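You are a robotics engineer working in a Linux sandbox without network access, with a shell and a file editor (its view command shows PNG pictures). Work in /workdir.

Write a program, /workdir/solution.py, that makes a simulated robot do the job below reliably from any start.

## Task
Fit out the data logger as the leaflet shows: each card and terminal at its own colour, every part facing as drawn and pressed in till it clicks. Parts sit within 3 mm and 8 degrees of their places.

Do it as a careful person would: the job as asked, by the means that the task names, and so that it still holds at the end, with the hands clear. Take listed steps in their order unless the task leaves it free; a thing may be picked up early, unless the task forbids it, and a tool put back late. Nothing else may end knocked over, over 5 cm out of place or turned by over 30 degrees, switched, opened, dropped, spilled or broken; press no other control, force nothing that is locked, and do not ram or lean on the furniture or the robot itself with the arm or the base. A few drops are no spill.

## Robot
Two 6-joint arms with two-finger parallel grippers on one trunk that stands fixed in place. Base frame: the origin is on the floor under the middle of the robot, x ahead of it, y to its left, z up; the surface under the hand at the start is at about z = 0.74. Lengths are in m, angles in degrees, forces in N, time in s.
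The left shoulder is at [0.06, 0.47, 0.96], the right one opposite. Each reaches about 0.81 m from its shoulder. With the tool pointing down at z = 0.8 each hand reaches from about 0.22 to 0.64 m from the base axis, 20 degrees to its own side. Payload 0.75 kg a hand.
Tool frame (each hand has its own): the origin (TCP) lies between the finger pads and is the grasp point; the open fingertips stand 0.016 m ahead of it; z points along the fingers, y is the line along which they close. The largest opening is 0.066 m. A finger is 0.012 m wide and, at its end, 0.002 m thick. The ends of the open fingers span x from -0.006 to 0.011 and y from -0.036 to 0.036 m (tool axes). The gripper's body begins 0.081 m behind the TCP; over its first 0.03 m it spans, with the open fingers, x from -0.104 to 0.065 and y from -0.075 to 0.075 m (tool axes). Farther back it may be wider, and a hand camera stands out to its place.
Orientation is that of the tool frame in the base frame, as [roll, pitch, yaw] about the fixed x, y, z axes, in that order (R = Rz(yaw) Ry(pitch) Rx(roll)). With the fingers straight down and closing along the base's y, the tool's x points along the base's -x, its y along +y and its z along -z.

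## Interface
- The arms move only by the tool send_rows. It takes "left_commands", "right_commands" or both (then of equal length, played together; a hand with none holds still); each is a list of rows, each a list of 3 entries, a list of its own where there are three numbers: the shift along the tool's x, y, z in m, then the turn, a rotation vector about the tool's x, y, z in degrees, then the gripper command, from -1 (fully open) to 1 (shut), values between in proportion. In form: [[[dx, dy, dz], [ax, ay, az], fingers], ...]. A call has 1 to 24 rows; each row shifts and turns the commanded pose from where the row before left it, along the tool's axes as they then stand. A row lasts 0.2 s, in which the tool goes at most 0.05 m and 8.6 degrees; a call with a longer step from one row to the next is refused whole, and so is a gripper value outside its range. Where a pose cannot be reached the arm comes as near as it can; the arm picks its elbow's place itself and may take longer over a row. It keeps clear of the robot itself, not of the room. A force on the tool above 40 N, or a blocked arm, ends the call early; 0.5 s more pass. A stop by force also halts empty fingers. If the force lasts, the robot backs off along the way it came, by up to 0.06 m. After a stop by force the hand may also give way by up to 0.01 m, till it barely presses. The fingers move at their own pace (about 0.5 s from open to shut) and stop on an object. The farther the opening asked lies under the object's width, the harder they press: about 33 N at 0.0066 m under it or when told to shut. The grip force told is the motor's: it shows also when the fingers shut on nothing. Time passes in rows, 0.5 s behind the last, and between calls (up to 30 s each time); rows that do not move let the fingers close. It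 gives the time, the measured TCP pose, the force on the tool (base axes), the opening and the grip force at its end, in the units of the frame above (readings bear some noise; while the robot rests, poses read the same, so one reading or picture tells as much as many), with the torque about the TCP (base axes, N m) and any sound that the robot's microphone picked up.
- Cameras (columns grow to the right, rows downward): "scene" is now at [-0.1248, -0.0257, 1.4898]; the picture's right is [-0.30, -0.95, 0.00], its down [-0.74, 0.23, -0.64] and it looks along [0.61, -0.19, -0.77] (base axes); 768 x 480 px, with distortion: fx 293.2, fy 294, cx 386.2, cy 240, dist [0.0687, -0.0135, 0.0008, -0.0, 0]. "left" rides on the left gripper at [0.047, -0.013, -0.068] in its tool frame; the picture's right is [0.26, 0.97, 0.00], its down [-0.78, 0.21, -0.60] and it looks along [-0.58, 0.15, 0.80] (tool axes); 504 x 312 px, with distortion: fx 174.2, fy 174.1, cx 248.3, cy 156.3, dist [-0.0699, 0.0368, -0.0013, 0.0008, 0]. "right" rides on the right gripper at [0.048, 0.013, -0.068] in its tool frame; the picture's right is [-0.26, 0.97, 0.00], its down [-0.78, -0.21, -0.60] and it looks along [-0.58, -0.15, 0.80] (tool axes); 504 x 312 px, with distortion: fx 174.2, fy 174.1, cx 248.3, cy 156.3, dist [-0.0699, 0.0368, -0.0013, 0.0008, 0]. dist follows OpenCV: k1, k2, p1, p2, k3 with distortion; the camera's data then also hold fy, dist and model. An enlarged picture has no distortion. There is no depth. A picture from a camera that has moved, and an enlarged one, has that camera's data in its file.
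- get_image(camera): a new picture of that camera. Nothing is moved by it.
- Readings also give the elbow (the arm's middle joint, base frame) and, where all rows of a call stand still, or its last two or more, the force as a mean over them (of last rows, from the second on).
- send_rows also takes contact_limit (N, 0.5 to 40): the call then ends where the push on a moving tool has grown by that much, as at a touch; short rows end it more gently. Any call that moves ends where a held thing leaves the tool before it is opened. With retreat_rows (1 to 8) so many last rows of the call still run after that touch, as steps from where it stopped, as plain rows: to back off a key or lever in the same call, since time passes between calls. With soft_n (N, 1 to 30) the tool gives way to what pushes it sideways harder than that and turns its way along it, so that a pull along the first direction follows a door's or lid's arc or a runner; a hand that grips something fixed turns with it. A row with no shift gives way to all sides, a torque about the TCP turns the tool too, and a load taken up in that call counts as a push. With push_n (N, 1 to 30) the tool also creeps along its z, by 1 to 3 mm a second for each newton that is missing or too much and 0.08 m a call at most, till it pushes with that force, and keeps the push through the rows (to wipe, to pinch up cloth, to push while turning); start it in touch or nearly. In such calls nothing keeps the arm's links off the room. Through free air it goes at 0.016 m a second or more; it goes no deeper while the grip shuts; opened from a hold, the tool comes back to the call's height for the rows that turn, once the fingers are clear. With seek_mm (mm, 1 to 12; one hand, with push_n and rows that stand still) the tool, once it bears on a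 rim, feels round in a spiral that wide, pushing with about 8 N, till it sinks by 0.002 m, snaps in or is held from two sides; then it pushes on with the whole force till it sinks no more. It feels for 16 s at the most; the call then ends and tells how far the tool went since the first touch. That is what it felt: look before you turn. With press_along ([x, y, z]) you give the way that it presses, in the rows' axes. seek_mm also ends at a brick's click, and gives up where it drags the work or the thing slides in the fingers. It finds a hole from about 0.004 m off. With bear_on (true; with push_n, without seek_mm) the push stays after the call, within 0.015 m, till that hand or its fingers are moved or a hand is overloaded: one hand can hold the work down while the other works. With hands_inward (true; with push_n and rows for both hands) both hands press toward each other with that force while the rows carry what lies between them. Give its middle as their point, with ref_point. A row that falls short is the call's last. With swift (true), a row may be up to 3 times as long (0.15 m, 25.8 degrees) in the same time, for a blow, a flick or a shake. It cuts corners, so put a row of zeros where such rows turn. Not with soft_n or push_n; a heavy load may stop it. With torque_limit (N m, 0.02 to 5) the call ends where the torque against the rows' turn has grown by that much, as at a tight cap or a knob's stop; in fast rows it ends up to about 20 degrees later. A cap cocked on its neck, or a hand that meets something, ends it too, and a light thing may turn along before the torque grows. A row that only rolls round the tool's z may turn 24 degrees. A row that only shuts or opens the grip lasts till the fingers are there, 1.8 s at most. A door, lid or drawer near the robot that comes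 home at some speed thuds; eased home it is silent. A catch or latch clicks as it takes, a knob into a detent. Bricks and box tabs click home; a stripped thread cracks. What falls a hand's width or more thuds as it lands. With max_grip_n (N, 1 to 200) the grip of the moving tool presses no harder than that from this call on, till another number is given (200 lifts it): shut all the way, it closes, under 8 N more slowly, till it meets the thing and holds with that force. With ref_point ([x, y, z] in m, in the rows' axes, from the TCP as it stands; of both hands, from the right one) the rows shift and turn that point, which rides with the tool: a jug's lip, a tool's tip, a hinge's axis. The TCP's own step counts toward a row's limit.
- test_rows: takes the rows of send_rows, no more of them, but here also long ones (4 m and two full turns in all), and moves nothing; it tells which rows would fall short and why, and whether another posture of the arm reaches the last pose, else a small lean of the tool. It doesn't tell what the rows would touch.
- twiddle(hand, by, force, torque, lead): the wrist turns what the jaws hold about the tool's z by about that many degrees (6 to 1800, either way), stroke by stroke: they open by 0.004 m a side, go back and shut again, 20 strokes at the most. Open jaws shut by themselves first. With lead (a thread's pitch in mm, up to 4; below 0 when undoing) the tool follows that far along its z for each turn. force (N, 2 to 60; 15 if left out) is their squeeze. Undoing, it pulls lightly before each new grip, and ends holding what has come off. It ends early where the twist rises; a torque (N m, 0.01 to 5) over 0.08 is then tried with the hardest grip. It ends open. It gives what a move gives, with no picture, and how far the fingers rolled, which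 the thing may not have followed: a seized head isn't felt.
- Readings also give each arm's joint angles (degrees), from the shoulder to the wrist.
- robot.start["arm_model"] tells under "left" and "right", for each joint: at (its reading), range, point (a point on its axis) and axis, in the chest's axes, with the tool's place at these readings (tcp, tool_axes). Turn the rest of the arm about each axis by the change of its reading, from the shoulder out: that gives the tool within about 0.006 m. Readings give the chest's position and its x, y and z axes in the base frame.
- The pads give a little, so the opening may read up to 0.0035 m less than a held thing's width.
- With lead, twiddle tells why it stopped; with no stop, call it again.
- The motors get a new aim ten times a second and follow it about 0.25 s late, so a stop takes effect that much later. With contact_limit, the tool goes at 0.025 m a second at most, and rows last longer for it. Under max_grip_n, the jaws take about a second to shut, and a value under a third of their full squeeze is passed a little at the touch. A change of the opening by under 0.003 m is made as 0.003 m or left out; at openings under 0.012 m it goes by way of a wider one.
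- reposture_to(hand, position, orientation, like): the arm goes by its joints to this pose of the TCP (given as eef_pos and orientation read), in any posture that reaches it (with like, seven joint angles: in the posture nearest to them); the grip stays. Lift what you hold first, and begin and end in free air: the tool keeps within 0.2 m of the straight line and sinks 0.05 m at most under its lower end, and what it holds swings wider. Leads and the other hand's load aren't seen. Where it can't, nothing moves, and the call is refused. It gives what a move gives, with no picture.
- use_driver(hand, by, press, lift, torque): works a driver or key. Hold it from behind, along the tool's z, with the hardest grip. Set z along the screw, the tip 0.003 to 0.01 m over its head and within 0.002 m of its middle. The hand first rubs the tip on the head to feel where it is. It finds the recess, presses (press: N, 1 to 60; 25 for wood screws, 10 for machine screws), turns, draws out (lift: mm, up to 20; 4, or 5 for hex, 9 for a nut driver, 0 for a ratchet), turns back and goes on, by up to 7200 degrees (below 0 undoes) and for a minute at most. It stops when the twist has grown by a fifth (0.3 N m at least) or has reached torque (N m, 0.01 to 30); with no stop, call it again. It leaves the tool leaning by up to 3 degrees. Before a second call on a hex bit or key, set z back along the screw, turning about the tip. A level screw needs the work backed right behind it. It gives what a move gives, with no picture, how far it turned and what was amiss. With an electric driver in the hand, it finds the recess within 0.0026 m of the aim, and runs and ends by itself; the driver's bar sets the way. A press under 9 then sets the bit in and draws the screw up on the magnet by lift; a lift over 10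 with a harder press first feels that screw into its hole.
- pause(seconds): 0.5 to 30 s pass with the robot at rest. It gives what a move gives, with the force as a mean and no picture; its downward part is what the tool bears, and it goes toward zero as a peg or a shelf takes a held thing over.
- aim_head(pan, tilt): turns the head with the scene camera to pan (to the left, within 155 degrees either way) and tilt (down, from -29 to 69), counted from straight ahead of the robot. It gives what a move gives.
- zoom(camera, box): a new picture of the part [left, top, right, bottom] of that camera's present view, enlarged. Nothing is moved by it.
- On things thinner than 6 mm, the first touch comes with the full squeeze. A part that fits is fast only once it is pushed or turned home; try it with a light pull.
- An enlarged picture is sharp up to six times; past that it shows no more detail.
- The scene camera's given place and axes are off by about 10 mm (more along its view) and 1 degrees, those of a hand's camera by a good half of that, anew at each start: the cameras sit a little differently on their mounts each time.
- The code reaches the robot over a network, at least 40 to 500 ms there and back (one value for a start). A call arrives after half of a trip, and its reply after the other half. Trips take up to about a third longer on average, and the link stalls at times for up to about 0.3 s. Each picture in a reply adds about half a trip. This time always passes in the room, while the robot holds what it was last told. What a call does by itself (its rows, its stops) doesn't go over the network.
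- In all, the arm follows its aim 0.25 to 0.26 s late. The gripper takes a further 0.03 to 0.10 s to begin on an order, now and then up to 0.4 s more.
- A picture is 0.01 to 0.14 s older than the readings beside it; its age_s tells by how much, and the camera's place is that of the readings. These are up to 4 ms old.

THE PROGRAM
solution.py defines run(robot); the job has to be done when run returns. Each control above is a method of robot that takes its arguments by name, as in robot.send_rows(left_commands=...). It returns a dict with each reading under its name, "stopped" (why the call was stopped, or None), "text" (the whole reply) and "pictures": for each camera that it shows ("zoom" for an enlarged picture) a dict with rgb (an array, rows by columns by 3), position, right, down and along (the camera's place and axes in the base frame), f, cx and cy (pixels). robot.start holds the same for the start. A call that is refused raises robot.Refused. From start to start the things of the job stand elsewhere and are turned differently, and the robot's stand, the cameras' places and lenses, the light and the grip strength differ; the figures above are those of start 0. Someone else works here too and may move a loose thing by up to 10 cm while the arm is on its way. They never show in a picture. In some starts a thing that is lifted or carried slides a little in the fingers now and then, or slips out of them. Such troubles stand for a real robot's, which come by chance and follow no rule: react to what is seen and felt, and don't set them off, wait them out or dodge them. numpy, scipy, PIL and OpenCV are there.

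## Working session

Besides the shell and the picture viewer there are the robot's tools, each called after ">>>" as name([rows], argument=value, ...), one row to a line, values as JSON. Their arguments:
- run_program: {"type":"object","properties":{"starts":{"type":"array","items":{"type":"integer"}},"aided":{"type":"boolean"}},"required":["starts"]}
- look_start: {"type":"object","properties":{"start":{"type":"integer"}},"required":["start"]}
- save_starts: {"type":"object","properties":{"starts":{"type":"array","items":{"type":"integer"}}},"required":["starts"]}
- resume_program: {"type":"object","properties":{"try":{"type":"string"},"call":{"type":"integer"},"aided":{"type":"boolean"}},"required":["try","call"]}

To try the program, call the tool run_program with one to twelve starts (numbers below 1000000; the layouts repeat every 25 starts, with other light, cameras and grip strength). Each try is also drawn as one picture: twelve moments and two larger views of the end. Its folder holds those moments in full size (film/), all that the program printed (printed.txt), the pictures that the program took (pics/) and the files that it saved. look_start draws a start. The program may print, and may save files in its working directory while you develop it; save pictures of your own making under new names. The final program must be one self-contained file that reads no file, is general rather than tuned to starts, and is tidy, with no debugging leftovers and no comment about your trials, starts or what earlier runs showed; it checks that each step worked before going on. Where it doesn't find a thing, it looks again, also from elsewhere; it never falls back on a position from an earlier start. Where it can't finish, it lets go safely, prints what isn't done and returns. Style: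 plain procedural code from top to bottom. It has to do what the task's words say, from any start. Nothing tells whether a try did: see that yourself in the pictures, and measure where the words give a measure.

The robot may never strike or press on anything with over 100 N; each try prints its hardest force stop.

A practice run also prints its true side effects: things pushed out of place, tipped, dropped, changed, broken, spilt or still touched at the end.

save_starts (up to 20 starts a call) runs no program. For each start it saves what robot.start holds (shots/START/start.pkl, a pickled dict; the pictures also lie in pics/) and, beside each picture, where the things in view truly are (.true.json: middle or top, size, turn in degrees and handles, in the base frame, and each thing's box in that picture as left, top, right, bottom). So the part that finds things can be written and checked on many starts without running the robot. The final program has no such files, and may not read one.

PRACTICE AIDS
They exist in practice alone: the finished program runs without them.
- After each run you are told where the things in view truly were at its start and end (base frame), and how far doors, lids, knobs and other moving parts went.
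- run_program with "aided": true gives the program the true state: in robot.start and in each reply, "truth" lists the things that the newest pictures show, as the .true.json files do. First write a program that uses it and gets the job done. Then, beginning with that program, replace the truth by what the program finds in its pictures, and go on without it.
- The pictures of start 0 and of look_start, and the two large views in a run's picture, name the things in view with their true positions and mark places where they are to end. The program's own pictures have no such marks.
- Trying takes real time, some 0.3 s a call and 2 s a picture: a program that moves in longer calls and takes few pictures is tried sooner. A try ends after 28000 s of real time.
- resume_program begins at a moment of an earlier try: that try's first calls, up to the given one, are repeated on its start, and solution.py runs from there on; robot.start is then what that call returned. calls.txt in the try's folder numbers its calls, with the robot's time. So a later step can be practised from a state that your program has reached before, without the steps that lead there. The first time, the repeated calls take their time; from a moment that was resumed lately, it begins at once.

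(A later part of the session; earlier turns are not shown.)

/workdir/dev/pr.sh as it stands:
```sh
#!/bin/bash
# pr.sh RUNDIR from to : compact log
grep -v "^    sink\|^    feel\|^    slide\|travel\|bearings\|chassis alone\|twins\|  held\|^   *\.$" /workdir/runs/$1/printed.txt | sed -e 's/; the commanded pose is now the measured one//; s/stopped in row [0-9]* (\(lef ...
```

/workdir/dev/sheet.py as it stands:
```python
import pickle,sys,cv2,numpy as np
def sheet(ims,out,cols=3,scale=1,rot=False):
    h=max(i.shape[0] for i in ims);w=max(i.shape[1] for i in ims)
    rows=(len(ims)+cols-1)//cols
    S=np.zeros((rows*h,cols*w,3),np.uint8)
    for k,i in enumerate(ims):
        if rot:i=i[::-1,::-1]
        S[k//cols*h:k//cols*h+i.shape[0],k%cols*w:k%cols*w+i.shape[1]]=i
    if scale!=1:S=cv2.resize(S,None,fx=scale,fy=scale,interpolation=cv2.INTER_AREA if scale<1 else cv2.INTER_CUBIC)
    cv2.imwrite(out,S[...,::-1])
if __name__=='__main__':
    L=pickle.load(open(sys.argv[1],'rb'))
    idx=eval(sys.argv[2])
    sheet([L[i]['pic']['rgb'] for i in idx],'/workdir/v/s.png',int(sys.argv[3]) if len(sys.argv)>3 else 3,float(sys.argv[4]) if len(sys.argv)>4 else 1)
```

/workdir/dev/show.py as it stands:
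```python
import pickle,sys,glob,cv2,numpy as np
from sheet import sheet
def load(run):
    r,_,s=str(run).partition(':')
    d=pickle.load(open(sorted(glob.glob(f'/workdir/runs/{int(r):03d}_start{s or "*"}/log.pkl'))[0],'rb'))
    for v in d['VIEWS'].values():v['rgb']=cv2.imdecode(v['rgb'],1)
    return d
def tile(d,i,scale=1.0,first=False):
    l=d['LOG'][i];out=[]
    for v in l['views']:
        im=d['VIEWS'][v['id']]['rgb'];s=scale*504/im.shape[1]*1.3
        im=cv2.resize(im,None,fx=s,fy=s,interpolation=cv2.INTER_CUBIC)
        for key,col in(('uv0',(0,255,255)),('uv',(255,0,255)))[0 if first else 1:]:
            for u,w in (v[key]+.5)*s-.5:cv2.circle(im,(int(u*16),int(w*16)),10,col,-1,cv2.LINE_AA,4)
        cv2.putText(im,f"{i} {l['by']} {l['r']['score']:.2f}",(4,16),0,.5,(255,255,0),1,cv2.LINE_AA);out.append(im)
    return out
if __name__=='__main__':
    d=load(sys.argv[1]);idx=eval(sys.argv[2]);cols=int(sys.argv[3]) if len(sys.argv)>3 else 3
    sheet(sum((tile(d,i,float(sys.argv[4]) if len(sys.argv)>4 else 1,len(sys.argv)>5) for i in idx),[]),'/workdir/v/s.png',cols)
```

```bash
cd /workdir; dev/pr.sh 026_start2 | sed -n '1,/== card retainer/p' | grep -v "scores\|tips" | cut -c1-110 | head -330
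```

```text
 mount left [7.2 4.4 6.4 0.4 0.1 0.] 0.91
 mount right [-10.6 2.1 7.5 0.3 -0.3 -0.3] 0.88
 [0] [1] chassis [547.1 10.6 761.9] [-0.5 -0.1 0.6] 0.61
 found memory card 0.64 [540.3 237.3 795.7] [-0. 0. 1.] True inf
 found two way terminal 0.79 [459.9 -109.9 754.4] [-8. -89. -8.] False 15.5
 found power card 0.74 [540.2 197.1 796.2] [-0. -0. 0.] True inf
 found three way terminal 0.69 [424.8 -83.1 754.3] [119. -14. 122.] False 0.0
 found input card 0.7 [540.7 157.2 796.2] [-0. -0. 0.] True inf
 found radio module 0.72 [445.9 117.1 760.1] [-83. -40. 40.] False inf
 found processor card 0.75 [539.7 277.3 795.9] [-0. -0. 0.] True inf
 found card retainer 0.7 [648.1 -224. 753.6] [0. -0. -91.] False inf
 found four way terminal 0.73 [463.1 -227. 754.3] [14. -88. 14.] False 21.1
== memory card
-- call 30 cpu 56
 found memory card 0.64 [541.1 237.6 795.] [-0. -0. 1.] True inf
 plan memory card 6.0 1.5 (0, 0) home
 [82] seen [-1.9 -0.4 2.9 0.2 0.6 0.2] [0.71] 0.74
 at grip [0. -0.4 0.4] [0.3 0.9 0.1]
 gripped 12.9 of 14
 slid 27.9 of 27.7 effort 2.7 [1.9 -2.9 -3.9] [0.7 0.8]
 misfit [4. 49.] [0.4 -0.4 -0.5]
 misfit [2. 32.3] [-0.5 0.6 0.1]
 misfit [2.3 19.2] [1. 3.6 -0.2]
 slid 9.7 of 9.5 effort 2.3 [3.9 -5.3 -2.8] [1.5 -3.2]
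 misfit [2.6 33.3] [1. 3. -0.1]
 misfit [4.5 24.4] [0.9 0.8 1.4]
 slid 20.9 of 4.3 effort 0 [-3.5 6.8 -0.8] [4.4 -2.]
 misfit [11.2 56.5] [0.7 -1.9 1.5]
 misfit [3.4 30.7] [2. 1.7 2.3]
 misfit [2.9 23.2] [0.3 1.6 1.7]
 slid 6.9 of 5.5 effort 0.1 [6.7 -11. -2.7] [4. -0.6]
 misfit [6.3 34.8] [-0.2 1. 0.7]
 misfit [3. 32.2] [0.6 1.4 1.]
 misfit [3.3 24.3] [1.6 0.9 1.1]
 slid 8.3 of 4.4 effort 0 [4.2 -7.2 -1.1] [0.4 -3.5]
 misfit [7.1 38.6] [2.6 -0. 0.2]
 misfit [5.1 25.3] [2.2 1.2 0.9]
 slid 3.7 of 3.4 effort 0 [3.3 -5.2 -2.8] [0.1 -0.7]
 misfit [6.3 44.7] [1.8 1.4 0.4]
 misfit [2.1 30.4] [1.8 1.8 1.1]
 misfit [3.8 24.] [1.5 1. 2.]
 slid 7.2 of 4.7 effort 0 [-1.7 2.7 -2.] [3.3 0.1]
 misfit [4.3 54.5] [-1. -0.2 -0.3]
 misfit [2.2 31.1] [-0.7 -0.1 0.4]
 misfit [1.2 14.4] [-0.3 -0.2 -0.3]
 sunk to [0.9 14.] [-8.6 5.7 14.7]
-- call 276 cpu 67
 found memory card 0.62 [536.7 237. 799.3] [1. -12. -0.] False inf
 plan memory card 9.3 3.3 (0, 0) home
 [125] seen [-1.4 -0.3 1.7 -0.4 -0.6 0.] [0.6] 0.64
 at grip [0.3 -0.3 -0.3] [0.3 0.2 0.4]
 gripped 12.9 of 14
 misfit [1.5 50.7] [0.9 0.2 -0.2]
 misfit [0.5 30.9] [0.4 1.3 0.4]
 misfit [3.4 11.6] [-0.7 4.3 0.9]
 sunk to [1.7 5.] [-6.7 5.9 12.]
 heard snap
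 slid -8.0 of -13.3 effort 1.6 [-2.6 4. 15.4] [1.2 0.8]
== input card
-- call 348 cpu 72
 found input card 0.71 [541.2 156.4 796.5] [-0. -0. 0.] True inf
 plan input card 4.4 1.7 (0, 0) home
 [142] seen [-1.1 1.1 0.4 0.2 0.5 0.1] [0.73] 0.72
 at grip [-0.2 0.2 -1.1] [0.2 0.7 0.]
 gripped 12.9 of 14
 slid 27.7 of 27.7 effort 6.0 [0.6 -1.1 -3.6] [-0.8 0.5]
 misfit [4.5 51.9] [0.1 0.2 -0.5]
 misfit [2. 31.8] [-0. 0.6 0.1]
 misfit [3. 21.6] [1.6 2.9 0.2]
 slid 7.7 of 7.1 effort 1.4 [0.6 -0.6 -3.1] [1.4 -3.6]
 misfit [7.5 37.5] [1.1 1.5 0.2]
 misfit [5. 25.] [1.2 2.3 0.1]
 slid 5.9 of 3.7 effort 0 [3. -5.3 -2.6] [2.2 -1.8]
 misfit [6.4 51.5] [0.1 0.1 -0.4]
 misfit [0.5 30.7] [1.4 1.1 0.6]
 misfit [2.7 23.8] [1.4 1.6 0.8]
 slid 6.4 of 4.9 effort 0 [-2.5 5.3 -1.1] [1.3 -1.3]
 misfit [5.3 40.6] [1.2 0.5 1.1]
 misfit [2.1 30.1] [1.5 1.8 1.]
 misfit [2.5 13.1] [0. 2.4 0.2]
 sunk to [2.5 7.2] [-10.6 9.9 10.6]
 heard snap
 slid -6.0 of -15.5 effort 4.1 [-9.1 9.9 15.5] [0.7 -0.]
== processor card
-- call 512 cpu 79
 [167] jig moved [1.4 -1.7 0. 0. 0. 0.] 0.58
 found processor card 0.76 [541.1 276. 795.9] [-0. -0. 0.] True inf
 plan processor card 3.9 1.6 (0, 0) home
 [171] seen [-0.9 -0.4 1.3 -0.1 0.3 0.3] [0.73] 0.74
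 at grip [-1.9 0.2 -1.5] [1.4 2.1 0.9]
 gripped 12.9 of 14
 slid 31.6 of 27.7 effort 0 [3.6 -4.5 -3.6] [2.6 -1.]
 misfit [1.3 53.6] [-0.1 0.1 -0.3]
 misfit [0.7 31.8] [0. 0.8 -0.6]
 misfit [2.3 24.5] [-0.1 1.1 -0.5]
 slid 7.0 of 4.2 effort 0.2 [3.9 -5.5 -0.4] [1.3 -3.4]
 misfit [10.3 45.7] [-1. -1. -0.2]
 misfit [0.7 31.3] [0.9 1. 0.3]
 misfit [2.8 24.5] [1. 1.3 0.6]
 slid 3.3 of 4.2 effort 0 [-1.9 2.6 -1.3] [0.6 -0.6]
 misfit [2.9 34.3] [1.8 1.4 1.3]
 misfit [3.9 18.7] [1.4 -4. 1.3]
 slid 12.0 of 10.0 effort 0 [7.2 -10. -2.5] [1.5 -1.3]
 misfit [9.5 46.] [0.7 -4.6 -0.]
 misfit [1.9 31.4] [0.8 0.8 -0.4]
 misfit [3.1 24.8] [-0.3 0.9 -0.1]
 slid 4.7 of 3.9 effort 0 [2.6 -3.8 -2.] [2.8 -0.]
 misfit [6.7 39.4] [-0. -0.3 -0.4]
 misfit [0.6 29.3] [1.2 1.7 0.3]
 misfit [5.4 18.3] [4.3 -4.4 3.6]
 slid 19.4 of 10.4 effort 0 [5.3 -6. -2.4] [3.8 -4.6]
 misfit [9.2 39.3] [2. -5.4 1.7]
 misfit [1.6 29.2] [1.1 1.7 0.2]
 misfit [4.8 54.2] [-1. -0.4 -0.1]
 misfit [1.8 29.9] [0. 0.3 0.]
 misfit [0.7 15.] [1.1 0.7 -0.5]
 sunk to [1.3 15.1] [-9.4 3.6 16.5]
-- call 805 cpu 91
 found processor card 0.74 [541.3 274.9 796.] [4. -12. 0.] False inf
 plan processor card 4.3 2.0 (0, 0) home
 [223] seen [-5.5 0.8 6.2 1. -0.2 0.6] [0.61] 0.68
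 at grip [-0.3 -0.2 -1.5] [0.2 0. -0.2]
 gripped 12.9 of 14
 misfit [1.5 51.9] [-1. 0.2 -0.4]
 misfit [0.7 32.9] [-0.2 0.6 0.6]
 misfit [4.2 14.] [0.6 4.9 0.5]
 slid 21.4 of 14.7 effort 0 [7. -9.4 -1.7] [2.3 -1.8]
 misfit [1.3 40.6] [1.4 1.7 0.2]
 misfit [1.3 32.3] [0.7 -1. 0.6]
 misfit [2.5 11.8] [-0.7 3.2 0.4]
 sunk to [2.2 6.6] [-6. 6.3 8.9]
 slid -6.6 of -14.9 effort 24.4 [-9.1 6.9 26.2] [0.1 -0.]
 slid 8.2 of 9 effort 10.3 [0.7 -1.3 -7.7] [2. -0.]
 misfit [1. 7.3] [0.9 3.2 -0.5]
 sunk to [0.3 2.9] [-4.3 3. 7.7]
 slid -2.5 of -11.2 effort 26.8 [-8.9 6.4 26.7] [0.3 -0.3]
 slid 5.8 of 9 effort 13.5 [1.4 -1.7 -8.9] [2.1 -0.3]
-- call 960 cpu 99
 [250] jig moved [1.9 -1.4 0. 0. 0. -0.1] 0.57
 found processor card 0.65 [568.3 44.9 824.3] [1. -0. 0.] True inf
 touched left [0.2 -1.7 8.2] [0.45 -0.45 -0.77]
 heard snap
 slid -8.8 of -15.2 effort 3.5 [1.2 0.3 10.6] [1.3 1.]
== power card
-- call 987 cpu 100
 found power card 0.75 [543.6 194.3 796.4] [-0. -0. 0.] True inf
 plan power card 1.8 0.7 (0, 0) home
 [258] seen [0. -0.3 0.4 0.4 -0.3 0.3] [0.66] 0.69
 at grip [0.4 -0.4 0.6] [0.6 0.8 0.5]
 gripped 12.9 of 14
 slid 28.3 of 27.7 effort 2.2 [1.6 -0.7 -3.4] [0.9 -1.9]
 misfit [0.3 52.5] [0.6 0.5 0.1]
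 misfit [2.2 30.9] [-0.2 0.6 -0.4]
 misfit [7. 13.2] [-1.1 1.6 -0.5]
 slid 15.0 of 15.5 effort 0 [-1. 2. -2.9] [3.3 -0.6]
 misfit [5.9 36.1] [-0.4 1.8 -0.1]
 misfit [2.2 33.2] [0.8 0. 0.3]
 misfit [2. 19.7] [1.8 3.7 1.]
 slid 16.1 of 9.0 effort 0 [1.3 -0.9 -2.9] [4.6 -3.1]
 misfit [4.3 40.6] [1.6 4.5 1.]
 misfit [1.2 31.6] [1.9 3.8 0.6]
 misfit [3. 24.2] [-0.9 0.3 -0.3]
 slid 7.0 of 4.5 effort 0.2 [6.9 -8.7 -2.3] [1.6 -3.8]
 misfit [7.6 40.] [-0.8 0.2 -0.5]
 misfit [2.7 34.] [0.1 -0.2 0.2]
 misfit [1.3 23.5] [1.3 2. 0.1]
 slid 4.4 of 5.2 effort 6.2 [-0.2 -1.5 -2.6] [1. -1.5]
 misfit [4.2 32.] [1.9 3.7 0.2]
 misfit [3.8 32.7] [1.8 3.5 0.4]
 misfit [0.9 23.2] [0.9 1.4 0.]
 slid 5.7 of 5.5 effort 1.6 [1.7 -2.6 -2.3] [1.8 -2.5]
 misfit [7.8 37.6] [0.1 -0. 0.1]
 misfit [4.1 54.6] [-0.5 -0.1 0.2]
 misfit [2.7 29.8] [0.1 0.3 0.1]
 misfit [0.8 13.1] [0.6 0.4 -0.4]
 sunk to [1.3 12.9] [-7.7 4.2 10.2]
-- call 1262 cpu 114
 found power card 0.67 [541.2 194.7 798.] [-0. -11. 0.] False inf
 plan power card 2.2 1.1 (0, 0) home
 [313] seen [-2.5 -1.1 2.6 0.4 -0.8 0.2] [0.58] 0.65
 at grip [0.5 0.1 -0.8] [0.9 1.1 1.]
 gripped 12.9 of 14
 misfit [3. 54.] [-1.3 -0.7 -0.6]
 misfit [4.6 32.9] [1.6 -1.3 2.6]
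 misfit [2.1 29.8] [0.8 1.3 0.9]
 misfit [3.2 21.8] [2. -1.4 0.5]
 slid 9.4 of 6.9 effort 0 [8.8 -9.2 -1.7] [1.9 -1.5]
 misfit [4.9 37.] [2.5 -1.4 0.9]
 misfit [1.9 30.8] [1.4 1.7 0.7]
 misfit [2.6 22.1] [0.8 -0.8 -0.1]
 slid 8.3 of 6.6 effort 1.3 [9.3 -10.3 -1.7] [2.3 -0.8]
 misfit [3.9 37.1] [1.1 0.9 0.6]
 misfit [2.4 22.1] [1.3 -0.3 -0.4]
 slid 8.4 of 6.6 effort 1.1 [3.2 -2.9 -3.2] [2.2 -0.4]
 misfit [5.3 35.2] [1.7 -0.8 0.4]
 misfit [1.2 32.6] [0.6 1.8 0.8]
 misfit [2.4 21.9] [1. -0.8 -0.7]
 slid 11.7 of 6.8 effort 0 [6.3 -5.4 -2.2] [4.5 0.2]
 misfit [6. 38.8] [1.2 -1.9 -0.7]
 misfit [1.3 33.4] [0.2 0.3 0.8]
 misfit [2.2 22.5] [1. -0.8 -0.1]
 slid 9.7 of 6.2 effort 0 [4.1 -5.1 -2.7] [3.5 -1.2]
 misfit [3.7 36.1] [1.7 -1.2 0.1]
 jump stop left [46. 43. 45. -23. 62. 50.] [0.2 -8.5 0.5 -0.1 -0.4 -0.] [2. -0.8 0.9] t: 2043.0
left_eef_pos: [0.56, 0.0551, 0.9004]
left_orientation: [-179.7, 31.2, 177.0]
left_force: [2.0, -0.8, 0.9]
left_torque: [0.06, 0.15, 0.0]
left_gripper_width: 0.0129
left_grasp_force: 31.7
lef
-- call 1560 cpu 129
 found power card 0.53 [561.3 70.4 817.] [-9. -12. 1.] False inf
 plan power card 5.6 3.7 (0, 0) home
 [376] seen [-0.7 1.1 -0.1 -0.1 -1.1 -0.1] [0.53] 0.6
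 at grip [-0.1 -0.8 -1.2] [0.7 1. 0.6]
 gripped 12.9 of 14
 misfit [0.7 51.5] [-0.3 -0.5 -0.]
 misfit [5.3 31.6] [1. 0.4 3.3]
 misfit [5. 31.7] [1. 0.2 3.2]
 misfit [5.6 30.8] [0.7 1.2 3.8]
 misfit [4.9 31.2] [1. 0.3 3.3]
 misfit [4.6 31.3] [0.8 0.3 3.2]
 misfit [4.9 31.2] [1. 0.2 3.3]
 misfit [4.7 31.3] [1. 0. 3.4]
 misfit [4.7 31.1] [1. 0.2 3.3]
 misfit [4.7 30.8] [0.9 0.2 3.3]
 misfit [4.6 30.8] [1. 0.1 3.3]
 misfit [4.9 30.5] [0.6 0.6 3.8]
 misfit [4.9 30.2] [0.6 0.6 3.8]
 misfit [4.8 30.2] [0.6 0.6 3.7]
 misfit [4.7 30.2] [0.9 -0.7 3.1]
 misfit [5.1 30.2] [0.8 -0.1 3.6]
 misfit [14. 20.3] [4.5 5.6 -0.6]
 down [10.7 11.7] [-1.3 11.7 9.1]
-- call 1634 cpu 146
 found power card 0.62 [566.6 76.3 824.9] [-5. 0. 0.] True inf
 touched left [0.9 0.1 8.3] [0.35 -0.35 -0.87]
 heard snap
 slid -8.6 of -15.3 effort 3.8 [-2.7 2.6 9.1] [-1.2 -3.7]
== card retainer
```

```bash
cd /workdir; sed -n '/== processor card/,$p' runs/026_start2/printed.txt | sed -e 's/  */ /g; s/\[ /[/g; s/ \]/]/g' | cut -c1-170 | awk '/slid 31.6/{f=1} f' | head -130
```

```text
 slid 31.6 of 27.7 effort 0 [3.6 -4.5 -3.6] [2.6 -1.]
 travel left [52. 48. 55. -40. 56. -113.] lift [-5. 0. -5. 0.] short 0
 [172] bearings left [-0.6 -2. 0. 0.2 0.4 -0.1] 0.49 prior [3.3 3.2 4.6 0.9 0.8 0.8]
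 chassis alone [0.3 0.8 -0.7 -0.3 -0. -0.2]
 [173] held [-0.2 -0.2 -0.3 -0.4 -0.3 0.3] 0.68
 misfit [1.3 53.6] [-0.1 0.1 -0.3]
 sink [3.3 9.4] [-2. 2.5 9.6] [0.3 0.4 -0.2] [-4.8 6.6 -0.1] [-0.1 -0.5 -0.6 -0.2 -0. 0.1]
 sink [2.4 2.6] [-1.6 1.7 2.8] [0.2 0.5 -0.] [-4.6 4.5 1.6] [-0. -0.5 -0.5 -0.5 -0.4 0.3]
 sink [1.9 2.5] [0.2 1.8 2.6] [0.1 0.1 0.2] [-3.9 5.6 1.4] [0. -0.6 -0.3 -0.4 -0.6 0.1]
 sink [0.8 2.8] [0.6 -0.5 2.8] [-0.2 0. -0.] [-0.1 1.3 1.8] [0.1 -0.6 -0.2 -0.5 -0.4 0.2]
 sink [1.2 1.6] [0.6 -1. 1.7] [-0.3 -0. -0.1] [-2. 1.3 1.7] [0.1 -0.5 -0.1 -0.6 -0.3 0.3]
 sink [1.4 -0.1] [1.3 0.5 0.1] [-0.2 -0.2 0.1] [1.4 -2.9 2.5] [0.2 -0.5 -0.5 -0.2 0.2 -0.2]
 sink [1.3 -0.4] [1.2 0.5 -0.2] [-0.1 -0.2 0.1] [-0.4 0.6 1.6] [0.2 -0.6 -0.5 -0.1 0.2 -0.3]
 sink [0.5 -1.] [0.1 0.3 -1.] [-0. -0. -0.2] [0.8 -1.5 1.] [0.2 -0.5 -0.7 -0.2 0.4 -0.1]
 [174] bearings left [-0.5 -1.1 0.5 0.4 0. 0.3] 0.46 prior [0.9 1. 1.2 0.4 0.4 0.3]
 [175] held [0.2 -0.3 -0.8 0.1 -0.6 0.4] 0.65
 misfit [0.7 31.8] [0. 0.8 -0.6]
 sink [1.4 4.6] [0.1 1.2 4.9] [-0. 0.5 -0.3] [-1.2 1.1 1.] [0.3 -0.3 -0.3 -0.6 0. 0.5]
 sink [1.2 1.5] [-1.1 0.4 1.7] [0. 0.4 0.] [-0.4 -0.3 2.] [0.2 -0.4 -0.3 -0.6 -0.2 0.3]
 sink [1.8 -2.7] [-1.3 1.2 -2.4] [0.4 0.5 -0.1] [-7.1 7.8 1.2] [0.2 -0.7 -0.2 -0.8 -0.3 0.7]
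 feel [0.6 10.3] [0.6 -0.2 10.4] [0.1 -0.1 0.] [-2.6 3.9 3.1] [0.1 -0.6 -0.1 -0.4 -0.4 0.4]
 feel [1.1 10.3] [0.9 -0.5 10.4] [0.1 -0.3 -0.1] [-3.3 2.9 4.3] [0. -0.5 0.1 -0.2 -0.5 0.5]
 feel [2.7 10.3] [1.7 -1.9 10.8] [0.2 -0.7 -0.5] [1.3 -3.7 8.1] [-0.1 -0.5 0.3 0.3 -0.4 0.6]
 feel [2.7 10.3] [1.9 -1.8 10.9] [-0. -0.8 -0.3] [3.3 -5.1 8.3] [-0.1 -0.5 0.1 0.7 0.2 0.2]
 feel [2. 10.5] [1.5 -0.9 11.] [-0.5 -0.6 0.6] [1.1 0. 6.] [-0. -0.4 0. 0.9 0.3 -0.7]
 feel [0.8 10.3] [0.7 -0.2 10.4] [-0.3 -0.1 0.2] [-0.9 1.4 6.2] [0.2 -0.3 0.1 0.4 0.4 -0.3]
 feel [0.5 10.3] [0.4 0.1 10.4] [-0.2 -0.1 0.4] [-1.4 2. 4.7] [0.2 -0.3 0.2 0.5 0.2 -0.7]
 feel [0.2 10.3] [0.2 -0.1 10.3] [-0. 0. -0.1] [-0.4 -0.1 6.5] [0.1 -0.2 0.1 0.3 0.1 -0.2]
 feel [0.4 10.3] [0.2 -0.2 10.3] [-0. 0. -0.2] [-1.6 1.8 4.8] [0.1 -0.2 0.1 0.2 0.2 -0.1]
 feel [0.2 10.3] [0.2 -0. 10.4] [0.1 -0.2 -0.1] [4.4 -4.8 7.4] [0.1 -0.3 0.2 0.5 0.3 -0.2]
 feel [0.2 10.3] [-0.1 -0.1 10.4] [0.1 -0.3 -0.1] [5. -4.5 7.] [0.1 -0.2 -0. 0.8 0.5 -0.4]
 feel [0.3 10.3] [-0.2 -0.2 10.4] [0.1 -0.2 -0.1] [1.2 -0.3 6.2] [0.1 -0.2 0.1 0.7 0.2 -0.2]
 feel [0.3 10.2] [-0.1 -0.2 10.3] [0.1 -0.2 -0.2] [-1.2 0.9 8.1] [-0. -0.1 0. 0.7 -0. -0.1]
 feel [0.5 10.2] [-0.1 -0.3 10.2] [0.2 -0.1 -0.3] [-1.2 0.6 8.8] [-0.2 -0.1 0.1 0.7 -0.2 0.2]
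 feel [0.4 10.2] [-0. -0.3 10.2] [0.1 -0.1 -0.3] [-1.1 1.9 8.] [-0.2 -0.1 0.1 0.7 0.1 0.2]
 [176] bearings left [0.6 -0.4 -0.1 0.2 0.2 0.2] 0.46 prior [1. 1.1 1.5 0.4 0.4 0.3]
 [177] held [0. -0.1 -0.6 0.1 -1.1 0.1] 0.65
 misfit [2.3 24.5] [-0.1 1.1 -0.5]
 slide 0.0 [0.1 0.3 2.6] [0.2 0.1 0.2] [-2.3 3.4 -2.3]
 slide 0 [0.1 0.3 2.9] [0.2 0.1 0.1] [-1.8 1.6 -1.7]
 slide 2.6 [1.3 -3.4 7.] [-0.3 -0.3 -0.3] [3.9 -5.5 -0.4]
 slid 7.0 of 4.2 effort 0.2 [3.9 -5.5 -0.4] [1.3 -3.4]
 [178] bearings left [0.1 0.2 -0.3 -0.2 0.2 -0.1] 0.52 prior [0.8 0.9 1.1 0.3 0.3 0.3]
 [179] held [-0.1 0.2 0.5 -0.1 0.7 -0.5] 0.69
 misfit [10.3 45.7] [-1. -1. -0.2]
 sink [5. 13.2] [2.3 -4.3 13.7] [-0.4 -0.6 0.2] [2.7 -1.8 -0.8] [-0.1 -1.5 -0.7 0.1 0.2 -0.2]
 sink [2.7 6.9] [0.3 -2.6 6.9] [0.1 0.1 0.1] [-1.7 2.6 1.1] [-0.1 -0.1 -0.9 -0. 0.5 -0.]
 sink [1.5 -1.] [-1.2 0.7 -0.7] [0.7 0.6 0.5] [-4.2 6.4 1.2] [-0.2 -0.4 -1. 0. 0.2 -0.2]
 sink [1.4 -1.8] [-0.5 1.1 -1.4] [0.7 0.7 0.5] [-5.8 6.6 1.1] [-0.1 -0.4 -0.9 -0.1 -0.2 0.1]
 [180] bearings left [0.5 -0.4 0. 0.1 0.2 -0.] 0.47 prior [0.8 0.9 1. 0.3 0.3 0.3]
 chassis alone [-0.5 -0.1 0.1 0.1 -0.2 0.]
 [181] held [0. -0.1 -0.2 0.1 -0.3 0.3] 0.67
 misfit [0.7 31.3] [0.9 1. 0.3]
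 sink [0.8 2.9] [-0.6 0.1 3.4] [0.5 0.9 0.4] [-1.5 3.7 1.4] [-0. -0.2 -0.8 -0.4 0. 0.1]
 sink [1.3 -1.6] [-0.8 0.8 -1.1] [0.7 1. 0.4] [-4.9 5.2 0.7] [0.1 -0.3 -0.9 -0.6 0. 0.4]
 feel [1.9 10.2] [1.6 -0.6 10.4] [0.4 0.5 0.6] [-2.7 2.9 1.9] [0.1 -0.4 -0.4 -0.4 -0. 0.1]
 feel [2. 10.2] [1.7 -0.7 10.4] [0.5 0.5 0.6] [-2.3 3.6 4.] [0.1 -0.3 -0.3 -0.4 0.1 0.1]
 feel [1.7 10.3] [1.4 -0.5 10.5] [0.7 0.4 0.6] [-2.4 3.8 3.1] [0.1 -0.2 -0.3 -0.1 0.1 0.1]
 feel [1.7 10.4] [1.4 -0.5 10.5] [0.8 0.3 0.5] [-2.5 4.3 5.5] [0. -0.1 -0.3 0.2 0.1 0.]
 feel [1.8 10.3] [1.5 -0.6 10.4] [0.9 0.3 0.4] [2.5 -3.7 7.1] [0.1 -0.1 -0.3 0.3 0.3 0.2]
 feel [1.2 10.2] [0.9 -0.1 10.5] [0.7 0.6 0.9] [-3.1 6. 4.1] [0.2 -0.2 0. -0. 0. 0.2]
 feel [1.2 10.1] [0.9 -0. 10.4] [0.7 0.6 0.9] [-3.3 4. 6.9] [0.2 -0. 0. 0. -0.1 0.2]
 feel [1.2 10.2] [0.9 -0.2 10.4] [0.7 0.6 0.8] [-1.1 0.7 6.3] [0.2 0.1 -0. 0.1 0.1 0.1]
 feel [1.1 10.1] [0.8 -0.1 10.5] [0.8 0.7 0.8] [-2.7 6.1 5.8] [0.2 -0. 0.2 0.1 -0.1 0.1]
 feel [1.1 9.9] [0.9 -0.2 10.3] [1.1 0.8 0.7] [-5. 8.2 7.6] [0.1 -0.2 0.7 -0. -0.6 0.5]
 feel [1.2 9.9] [0.9 -0.3 10.3] [1. 0.8 0.6] [0.2 -1.2 8.1] [0.1 -0.1 0.6 0.1 -0.3 0.5]
 feel [1.3 10.1] [1. -0.3 10.4] [1.1 0.6 0.6] [2.9 -4.2 8.7] [0.1 -0.1 0.4 0.5 0. 0.3]
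 feel [0.9 9.9] [0.7 0. 10.2] [1.1 0.6 0.7] [3.3 -5.1 11.] [0.2 -0.1 0.3 0.7 0.2 0.3]
 feel [1. 9.9] [0.6 0.3 10.2] [0.8 0.7 1.] [-1.5 4.9 7.] [0.3 -0. 0.4 0.6 -0. 0.1]
 feel [2. 9.9] [1.6 -0.6 10.1] [1. 0.6 0.5] [2. -3. 11.8] [0.2 -0.1 0.5 0.7 -0.1 0.4]
 feel [1.9 10.] [1.6 -0.8 10.3] [0.9 0.5 0.4] [-1. 2.2 8.8] [0.1 0. 0.3 0.9 0.3 0.4]
 feel [1.9 10.] [1.6 -0.8 10.3] [0.8 0.5 0.4] [5.7 -7.1 9.5] [0.3 0.1 0.2 0.9 0.7 0.4]
 [182] bearings left [0.6 0.4 -0.4 -0.1 0.3 0.] 0.45 prior [0.9 1. 1.3 0.3 0.3 0.3]
 [183] held [-0. -0. -0.2 0.2 -0.7 0.2] 0.65
 misfit [2.8 24.5] [1. 1.3 0.6]
 slide 0.0 [0.6 -0.6 3.3] [0.1 -0.3 0.2] [-1.9 2.6 -1.3]
 slid 3.3 of 4.2 effort 0 [-1.9 2.6 -1.3] [0.6 -0.6]
 [184] bearings left [-0.1 -0.2 -0.1 -0.1 0.1 -0.1] 0.48 prior [0.8 0.8 1.1 0.3 0.3 0.3]
 [185] held [0. -0.1 -0.1 -0.1 0. 0.1] 0.64
 misfit [2.9 34.3] [1.8 1.4 1.3]
 sink [2.8 -2.8] [-1. 2.2 -2.1] [1.8 1.3 1.] [6.9 -9.5 -2.7] [-0.2 -2.4 -0.1 -0.1 -0.4 -0.2]
 feel [2.9 9.4] [1.2 2.3 9.8] [1.7 0.8 0.6] [3. -3.4 0.2] [0.1 -1.9 0.1 -0.1 -0.7 0.6]
 feel [2.1 9.3] [1.9 0.2 9.6] [0.7 0.5 0.9] [5.5 -8.4 1.2] [0.2 -1.7 0. 0. -0.3 0.1]
 feel [1.9 9.2] [1.8 0.4 9.4] [0.7 0.4 0.8] [6.2 -7.2 2.8] [0.2 -1.6 0. 0. -0.3 0.2]
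 feel [1.9 9.2] [1.8 0.2 9.3] [0.7 0.3 0.7] [4.5 -5.9 3.9] [0.3 -1.5 0.2 0.1 -0.4 0.3]
 feel [2. 8.7] [1.9 0.2 8.8] [0.5 -0. 0.6] [5.7 -5.9 4.2] [0.3 -1.2 -0.3 0.5 -0. -0.2]
 feel [1.8 8.7] [1.8 0.2 8.8] [0.4 -0. 0.7] [3.6 -4.2 2.7] [0.4 -1.2 -0.1 0.6 -0.2 -0.3]
 feel [0.8 8.1] [0.7 -0.1 8.2] [0.6 0.2 0.5] [0.7 0.3 2.9] [0.3 -1.2 0.2 0.5 -0.5 0.]
 feel [0.9 7.2] [0.6 -0.3 7.3] [0.2 0.2 0.5] [3.4 -4.8 4.5] [0.3 -1. 0. 0.5 -0.2 -0.2]
 feel [0.9 7.] [0.4 -0.4 7.1] [0.1 0.1 0.5] [1.9 -4.1 5.1] [0.2 -0.9 0.2 0.5 -0.5 -0.4]
 feel [0.5 6.7] [-0.2 -0.4 6.8] [0.4 0.1 0.1] [0.4 1.3 2.7] [0.2 -0.8 0. 0.5 -0.2 -0.]
 feel [0.7 6.4] [-0.4 -0.5 6.6] [0.4 0.2 0.1] [2.7 -4.4 6.4] [0.2 -0.8 0.5 0.2 -0.8 0.4]
 feel [0.7 6.4] [-0.4 -0.5 6.6] [0.4 0.2 0.1] [-0.1 -1.1 5.6] [0.2 -0.8 0.6 0.1 -0.9 0.6]
 feel [1.6 5.9] [-1.1 -1.2 5.9] [-0.2 0. -0.] [0.6 -2.8 7.9] [0.2 -0.4 -0.5 0.4 0.1 -0.1]
 feel [1.8 5.8] [-1.4 -1. 5.8] [-0.1 0. -0.1] [-5. 6.5 5.5] [0.1 0. -0.6 0.4 0. -0.1]
 feel [1.9 5.6] [-1.4 -1.2 5.7] [-0.2 -0.1 0.1] [-3.3 0.7 7.7] [-0.1 0.5 -0.6 0.4 -0.1 -0.5]
 feel [2.1 5.1] [-1.2 -1.6 5.2] [0. -0.1 -0.3] [-7.1 4.4 10.9] [-0.2 0.6 -0.5 0.4 -0.1 -0.2]
 feel [2.2 4.8] [-1.5 -1.5 4.9] [0.2 -0.1 -0.3] [-7.3 7.2 9.3] [-0.4 0.5 -0.4 0.5 -0. -0.1]
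 feel [2.3 4.7] [-1.6 -1.5 4.8] [0.2 -0.1 -0.3] [-4.4 1.3 10.2] [-0.4 0.5 -0.4 0.6 0.1 -0.]
 feel [2.3 4.6] [-1.6 -1.5 4.7] [0.2 -0.1 -0.3] [-3.5 2.8 11.6] [-0.5 0.8 -0.4 0.6 -0.1 0.2]
 feel [2.5 4.6] [-1.7 -1.7 4.7] [0.1 -0.1 -0.4] [-7.9 4.8 12.9] [-0.7 0.9 -0.5 0.5 -0.3 0.3]
 feel [2.6 4.5] [-1.7 -1.9 4.6] [0.1 -0.1 -0.4] [-12.6 9.9 13.2] [-0.9 0.9 -0.5 0.5 -0.6 0.3]
 feel [2.7 4.5] [-1.7 -2. 4.6] [0.1 -0.1 -0.4] [-9.1 5.7 14.1] [-1.1 0.9 -0.5 0.6 -0.3 0.3]
 [186] bearings left [0.7 0.1 -0.3 -0.1 0.2 0.1] 0.44 prior [1.1 1.3 1.7 0.4 0.4 0.3]
 chassis alone [-0.5 -0.2 -0.1 0.1 -0.4 0.1]
 [187] [188] held [0.6 -0.2 0.3 2.2 4.2 -0.6] 0.61
 misfit [3.9 18.7] [1.4 -4. 1.3]
 slide 0.0 [0.1 0.5 1.1] [0.3 0.1 -0.] [3.1 -5.9 -3.5]
 slide 1.6 [0.2 -0.1 2.7] [-0. -0. -0.] [1.5 -4.4 -3.8]
 slide 2.5 [0.3 -0.2 4.8] [0.1 -0. -0.2] [0.2 -1.5 -4.6]
 slide 2.7 [0.9 -0.8 8.8] [-0. -0.2 -0.2] [2. -1. -4.8]
 slide 0.6 [1.5 -1.3 12.] [-0.3 -0.5 -0.1] [7.2 -10. -2.5]
 slid 12.0 of 10.0 effort 0 [7.2 -10. -2.5] [1.5 -1.3]
 [189] bearings left [0.4 0.2 0.5 -0.3 0.4 -0.2] 0.51 prior [0.8 0.9 1.2 0.3 0.3 0.3]
 [190] held [-0.2 0.2 0.7 -0.6 0.4 0.2] 0.56
 [191] held [-0.2 0.2 0.7 -0.6 0.4 0.2] 0.56
 misfit [9.5 46.] [0.7 -4.6 -0.]
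 sink [3. 9.7] [2.2 -1.7 11.4] [0.4 -2.3 0.4] [-1.7 1.1 -1.8] [-0.2 -1.6 -0.3 -0.1 -0.1 0.1]
 sink [2.4 2.5] [1.3 -1.8 3.5] [0.1 -1.4 0.3] [0.2 -0.5 2.1] [-0.3 -0.4 -0.4 0.3 0. -0.4]
 sink [1.4 -1.5] [-1.2 0.7 -1.4] [0.3 -0.1 0.2] [-2.7 4.2 -0.7] [-0.2 -0.5 -0.5 -0.2 -0.1 -0.1]
 sink [1.4 -1.5] [-1.1 0.8 -1.5] [0.3 0. 0.1] [-4.3 6.2 0.8] [-0.2 -0.5 -0.5 -0.2 -0.4 -0.]
 [192] bearings left [0.4 -0.7 0.2 -0. 0.2 0.1] 0.47 prior [0.9 1. 1.3 0.4 0.4 0.3]
 [193] held [0.2 -0.2 -0.8 0.1 -0.8 0.7] 0.57
 [194] [195] held [0.3 -0.4 -1.8 -0. -2.2 0.9] 0.6
 misfit [1.9 31.4] [0.8 0.8 -0.4]
 sink [2.5 1.4] [-1.9 1.5 1.8] [0.7 0.8 -0.3] [-1.4 2.9 1.4] [-0.2 -0.3 -0.5 -0.4 -0.3 0.4]
 sink [1.6 -1.8] [-1.3 0.8 -1.4] [0.4 0.8 0.] [-4.3 6.6 -0.2] [-0.1 -0.6 -0.3 -0.7 -0.5 0.5]
 feel [1.9 11.2] [1.6 -1.1 11.2] [-0.2 0.1 -0.] [-1.2 1.1 0.9] [-0. -0.3 -0.4 -0.5 0.1 0.3]
 feel [1.7 10.6] [1.6 -0.7 10.7] [-0.1 0.1 0.2] [-1.6 4.2 2.4] [0. -0.3 -0.3 -0.5 0.2 0.3]
 feel [1.7 10.7] [1.5 -0.7 10.7] [0. 0. 0.] [1.6 -1.7 3.2] [0.1 -0.1 -0.5 -0.4 0.5 0.3]
```

```bash
cd /workdir/dev; python3 show.py 26:2 "[174,175,176,177,182,183]" 2 1.2
```

```text
(no output)
```

View /workdir/v/s.png

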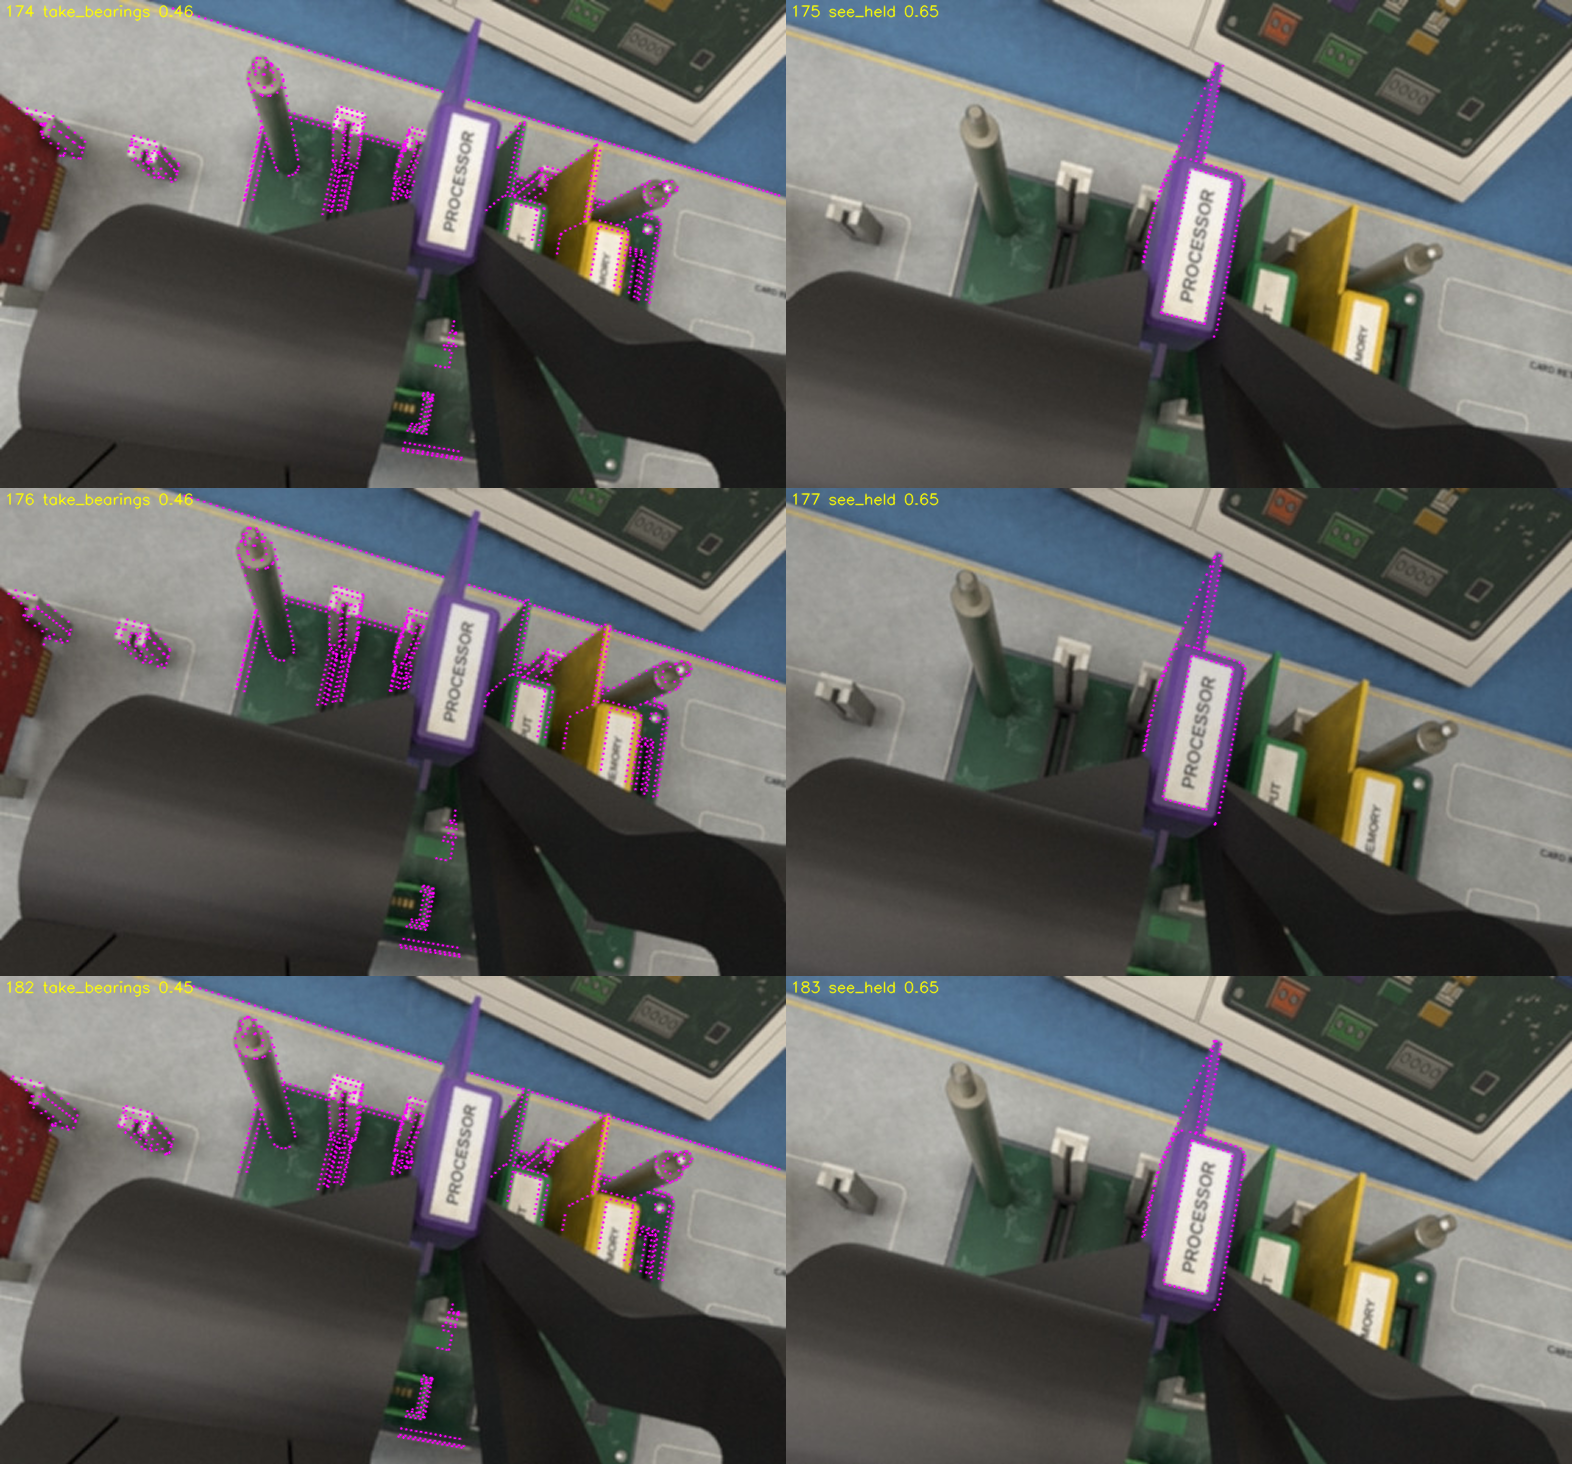

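```bash
cd /workdir; grep -n -A22 "jump stop" runs/026_start2/printed.txt | cut -c1-200 | head -30; grep -n "reposture" runs/026_start2/calls.txt | awk -F: '$1>1500 && $1<1570' | cut -c1-300; head -3 runs/026_start2/calls.txt | cut -c1-300
```

```text
1598:  jump stop left [ 46.  43.  45. -23.  62.  50.] [ 0.2 -8.5  0.5 -0.1 -0.4 -0. ] [ 2.  -0.8  0.9] t: 2043.0
1599-left_eef_pos: [0.56, 0.0551, 0.9004]
1600-left_orientation: [-179.7, 31.2, 177.0]
1601-left_force: [2.0, -0.8, 0.9]
1602-left_torque: [0.06, 0.15, 0.0]
1603-left_gripper_width: 0.0129
1604-left_grasp_force: 31.7
1605-lef
1606-    sink [  0.6 186.5] [  0.1   0.5 186.5] [0.  0.  0.2] [-0.9  1.4  1.3] [ 0.1 -0.4 -0.5  0.1 -0.  -0.3]
1607-    sink [  0.4 184.9] [  0.2  -0.4 184.9] [-0.1 -0.  -0.1] [ 0.7 -1.3  2.1] [ 0.1 -0.2 -0.4 -0.1 -0.   0. ]
1608-    sink [  0.9 181. ] [ -0.2  -0.9 181. ] [-0.1  0.1 -0.2] [ 0.9 -1.5  1.7] [ 0.1 -0.2 -0.5 -0.2  0.1  0.2]
1609-    sink [  1.3 173.2] [ -1.3   0.3 173.2] [ 0.2  0.5 -0.1] [-5.5  6.1 -0.2] [-0.  -0.2 -0.9 -0.3  0.3  0.2]
1610-    sink [  0.2 170.8] [  0.2  -0.1 170.8] [0.1 0.2 0.2] [ 1.  -1.2  2.2] [-0.  -0.4 -0.4 -0.2 -0.1 -0.1]
1611-    sink [  0.3 167. ] [  0.3  -0.1 167. ] [0.1 0.2 0.3] [0.2 0.7 2.6] [-0.1 -0.6 -0.  -0.2 -0.4 -0.2]
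1612-    sink [  0.1 161.1] [ -0.1  -0.1 161.1] [ 0.1  0.1 -0.2] [ 1.6 -2.9  1.6] [-0.1 -0.5 -0.5 -0.1  0.1 -0.1]
1613-    sink [  0.3 158.6] [ -0.   -0.3 158.6] [ 0.  -0.  -0.2] [-0.7  0.9  1. ] [-0.1 -0.3 -0.7 -0.   0.3 -0. ]
1614-    sink [  1.  153.6] [ -0.8   0.5 153.6] [0.1 0.3 0.1] [-4.6  4.   0.6] [-0.1 -0.3 -0.7 -0.1  0.1 -0.2]
1615-    sink [  2.3 147.3] [ -1.2   1.9 147.3] [0.5 0.7 0.2] [-6.7  7.4  0.4] [-0.  -0.5 -0.6 -0.2 -0.4 -0.1]
1616-    sink [  1.3 147.8] [  1.1  -0.7 147.8] [-0.1 -0.  -0.2] [ 0.1 -1.6  1.6] [ 0.1 -0.3 -0.5 -0.3 -0.1  0.2]
1617-    sink [  0.7 144. ] [  0.7  -0.1 144. ] [-0.1 -0.1 -0.1] [ 1.5 -1.5  1.9] [ 0.1 -0.1 -0.9 -0.1  0.2  0. ]
1618-    sink [  0.3 139.7] [  0.1   0.2 139.7] [ 0.   0.1 -0. ] [-0.2  0.8  1.2] [ 0.1 -0.1 -1.  -0.1  0.2  0. ]
1619-    sink [  0.6 138.3] [  0.4  -0.4 138.3] [-0.1 -0.  -0.1] [-1.7  1.4  5.4] [ 0.1  0.1 -0.9 -0.1  0.2  0.1]
1620-  travel left [  1. -20. 117.  -2.  83.  -0.] lift [0. 0. 0. 0.] short 0
1540:1540 2043.0 s reposture_to
1541:1541 2044.0 s reposture_to
1559:1559 2068.2 s reposture_to
1560:1560 2069.8 s reposture_to
1564:1564 2075.2 s reposture_to
1565:1565 2076.7 s reposture_to
1566:1566 2077.8 s reposture_to
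1 1.6 s reposture_to
2 1.9 s zoom
3 3.9 s reposture_to
```

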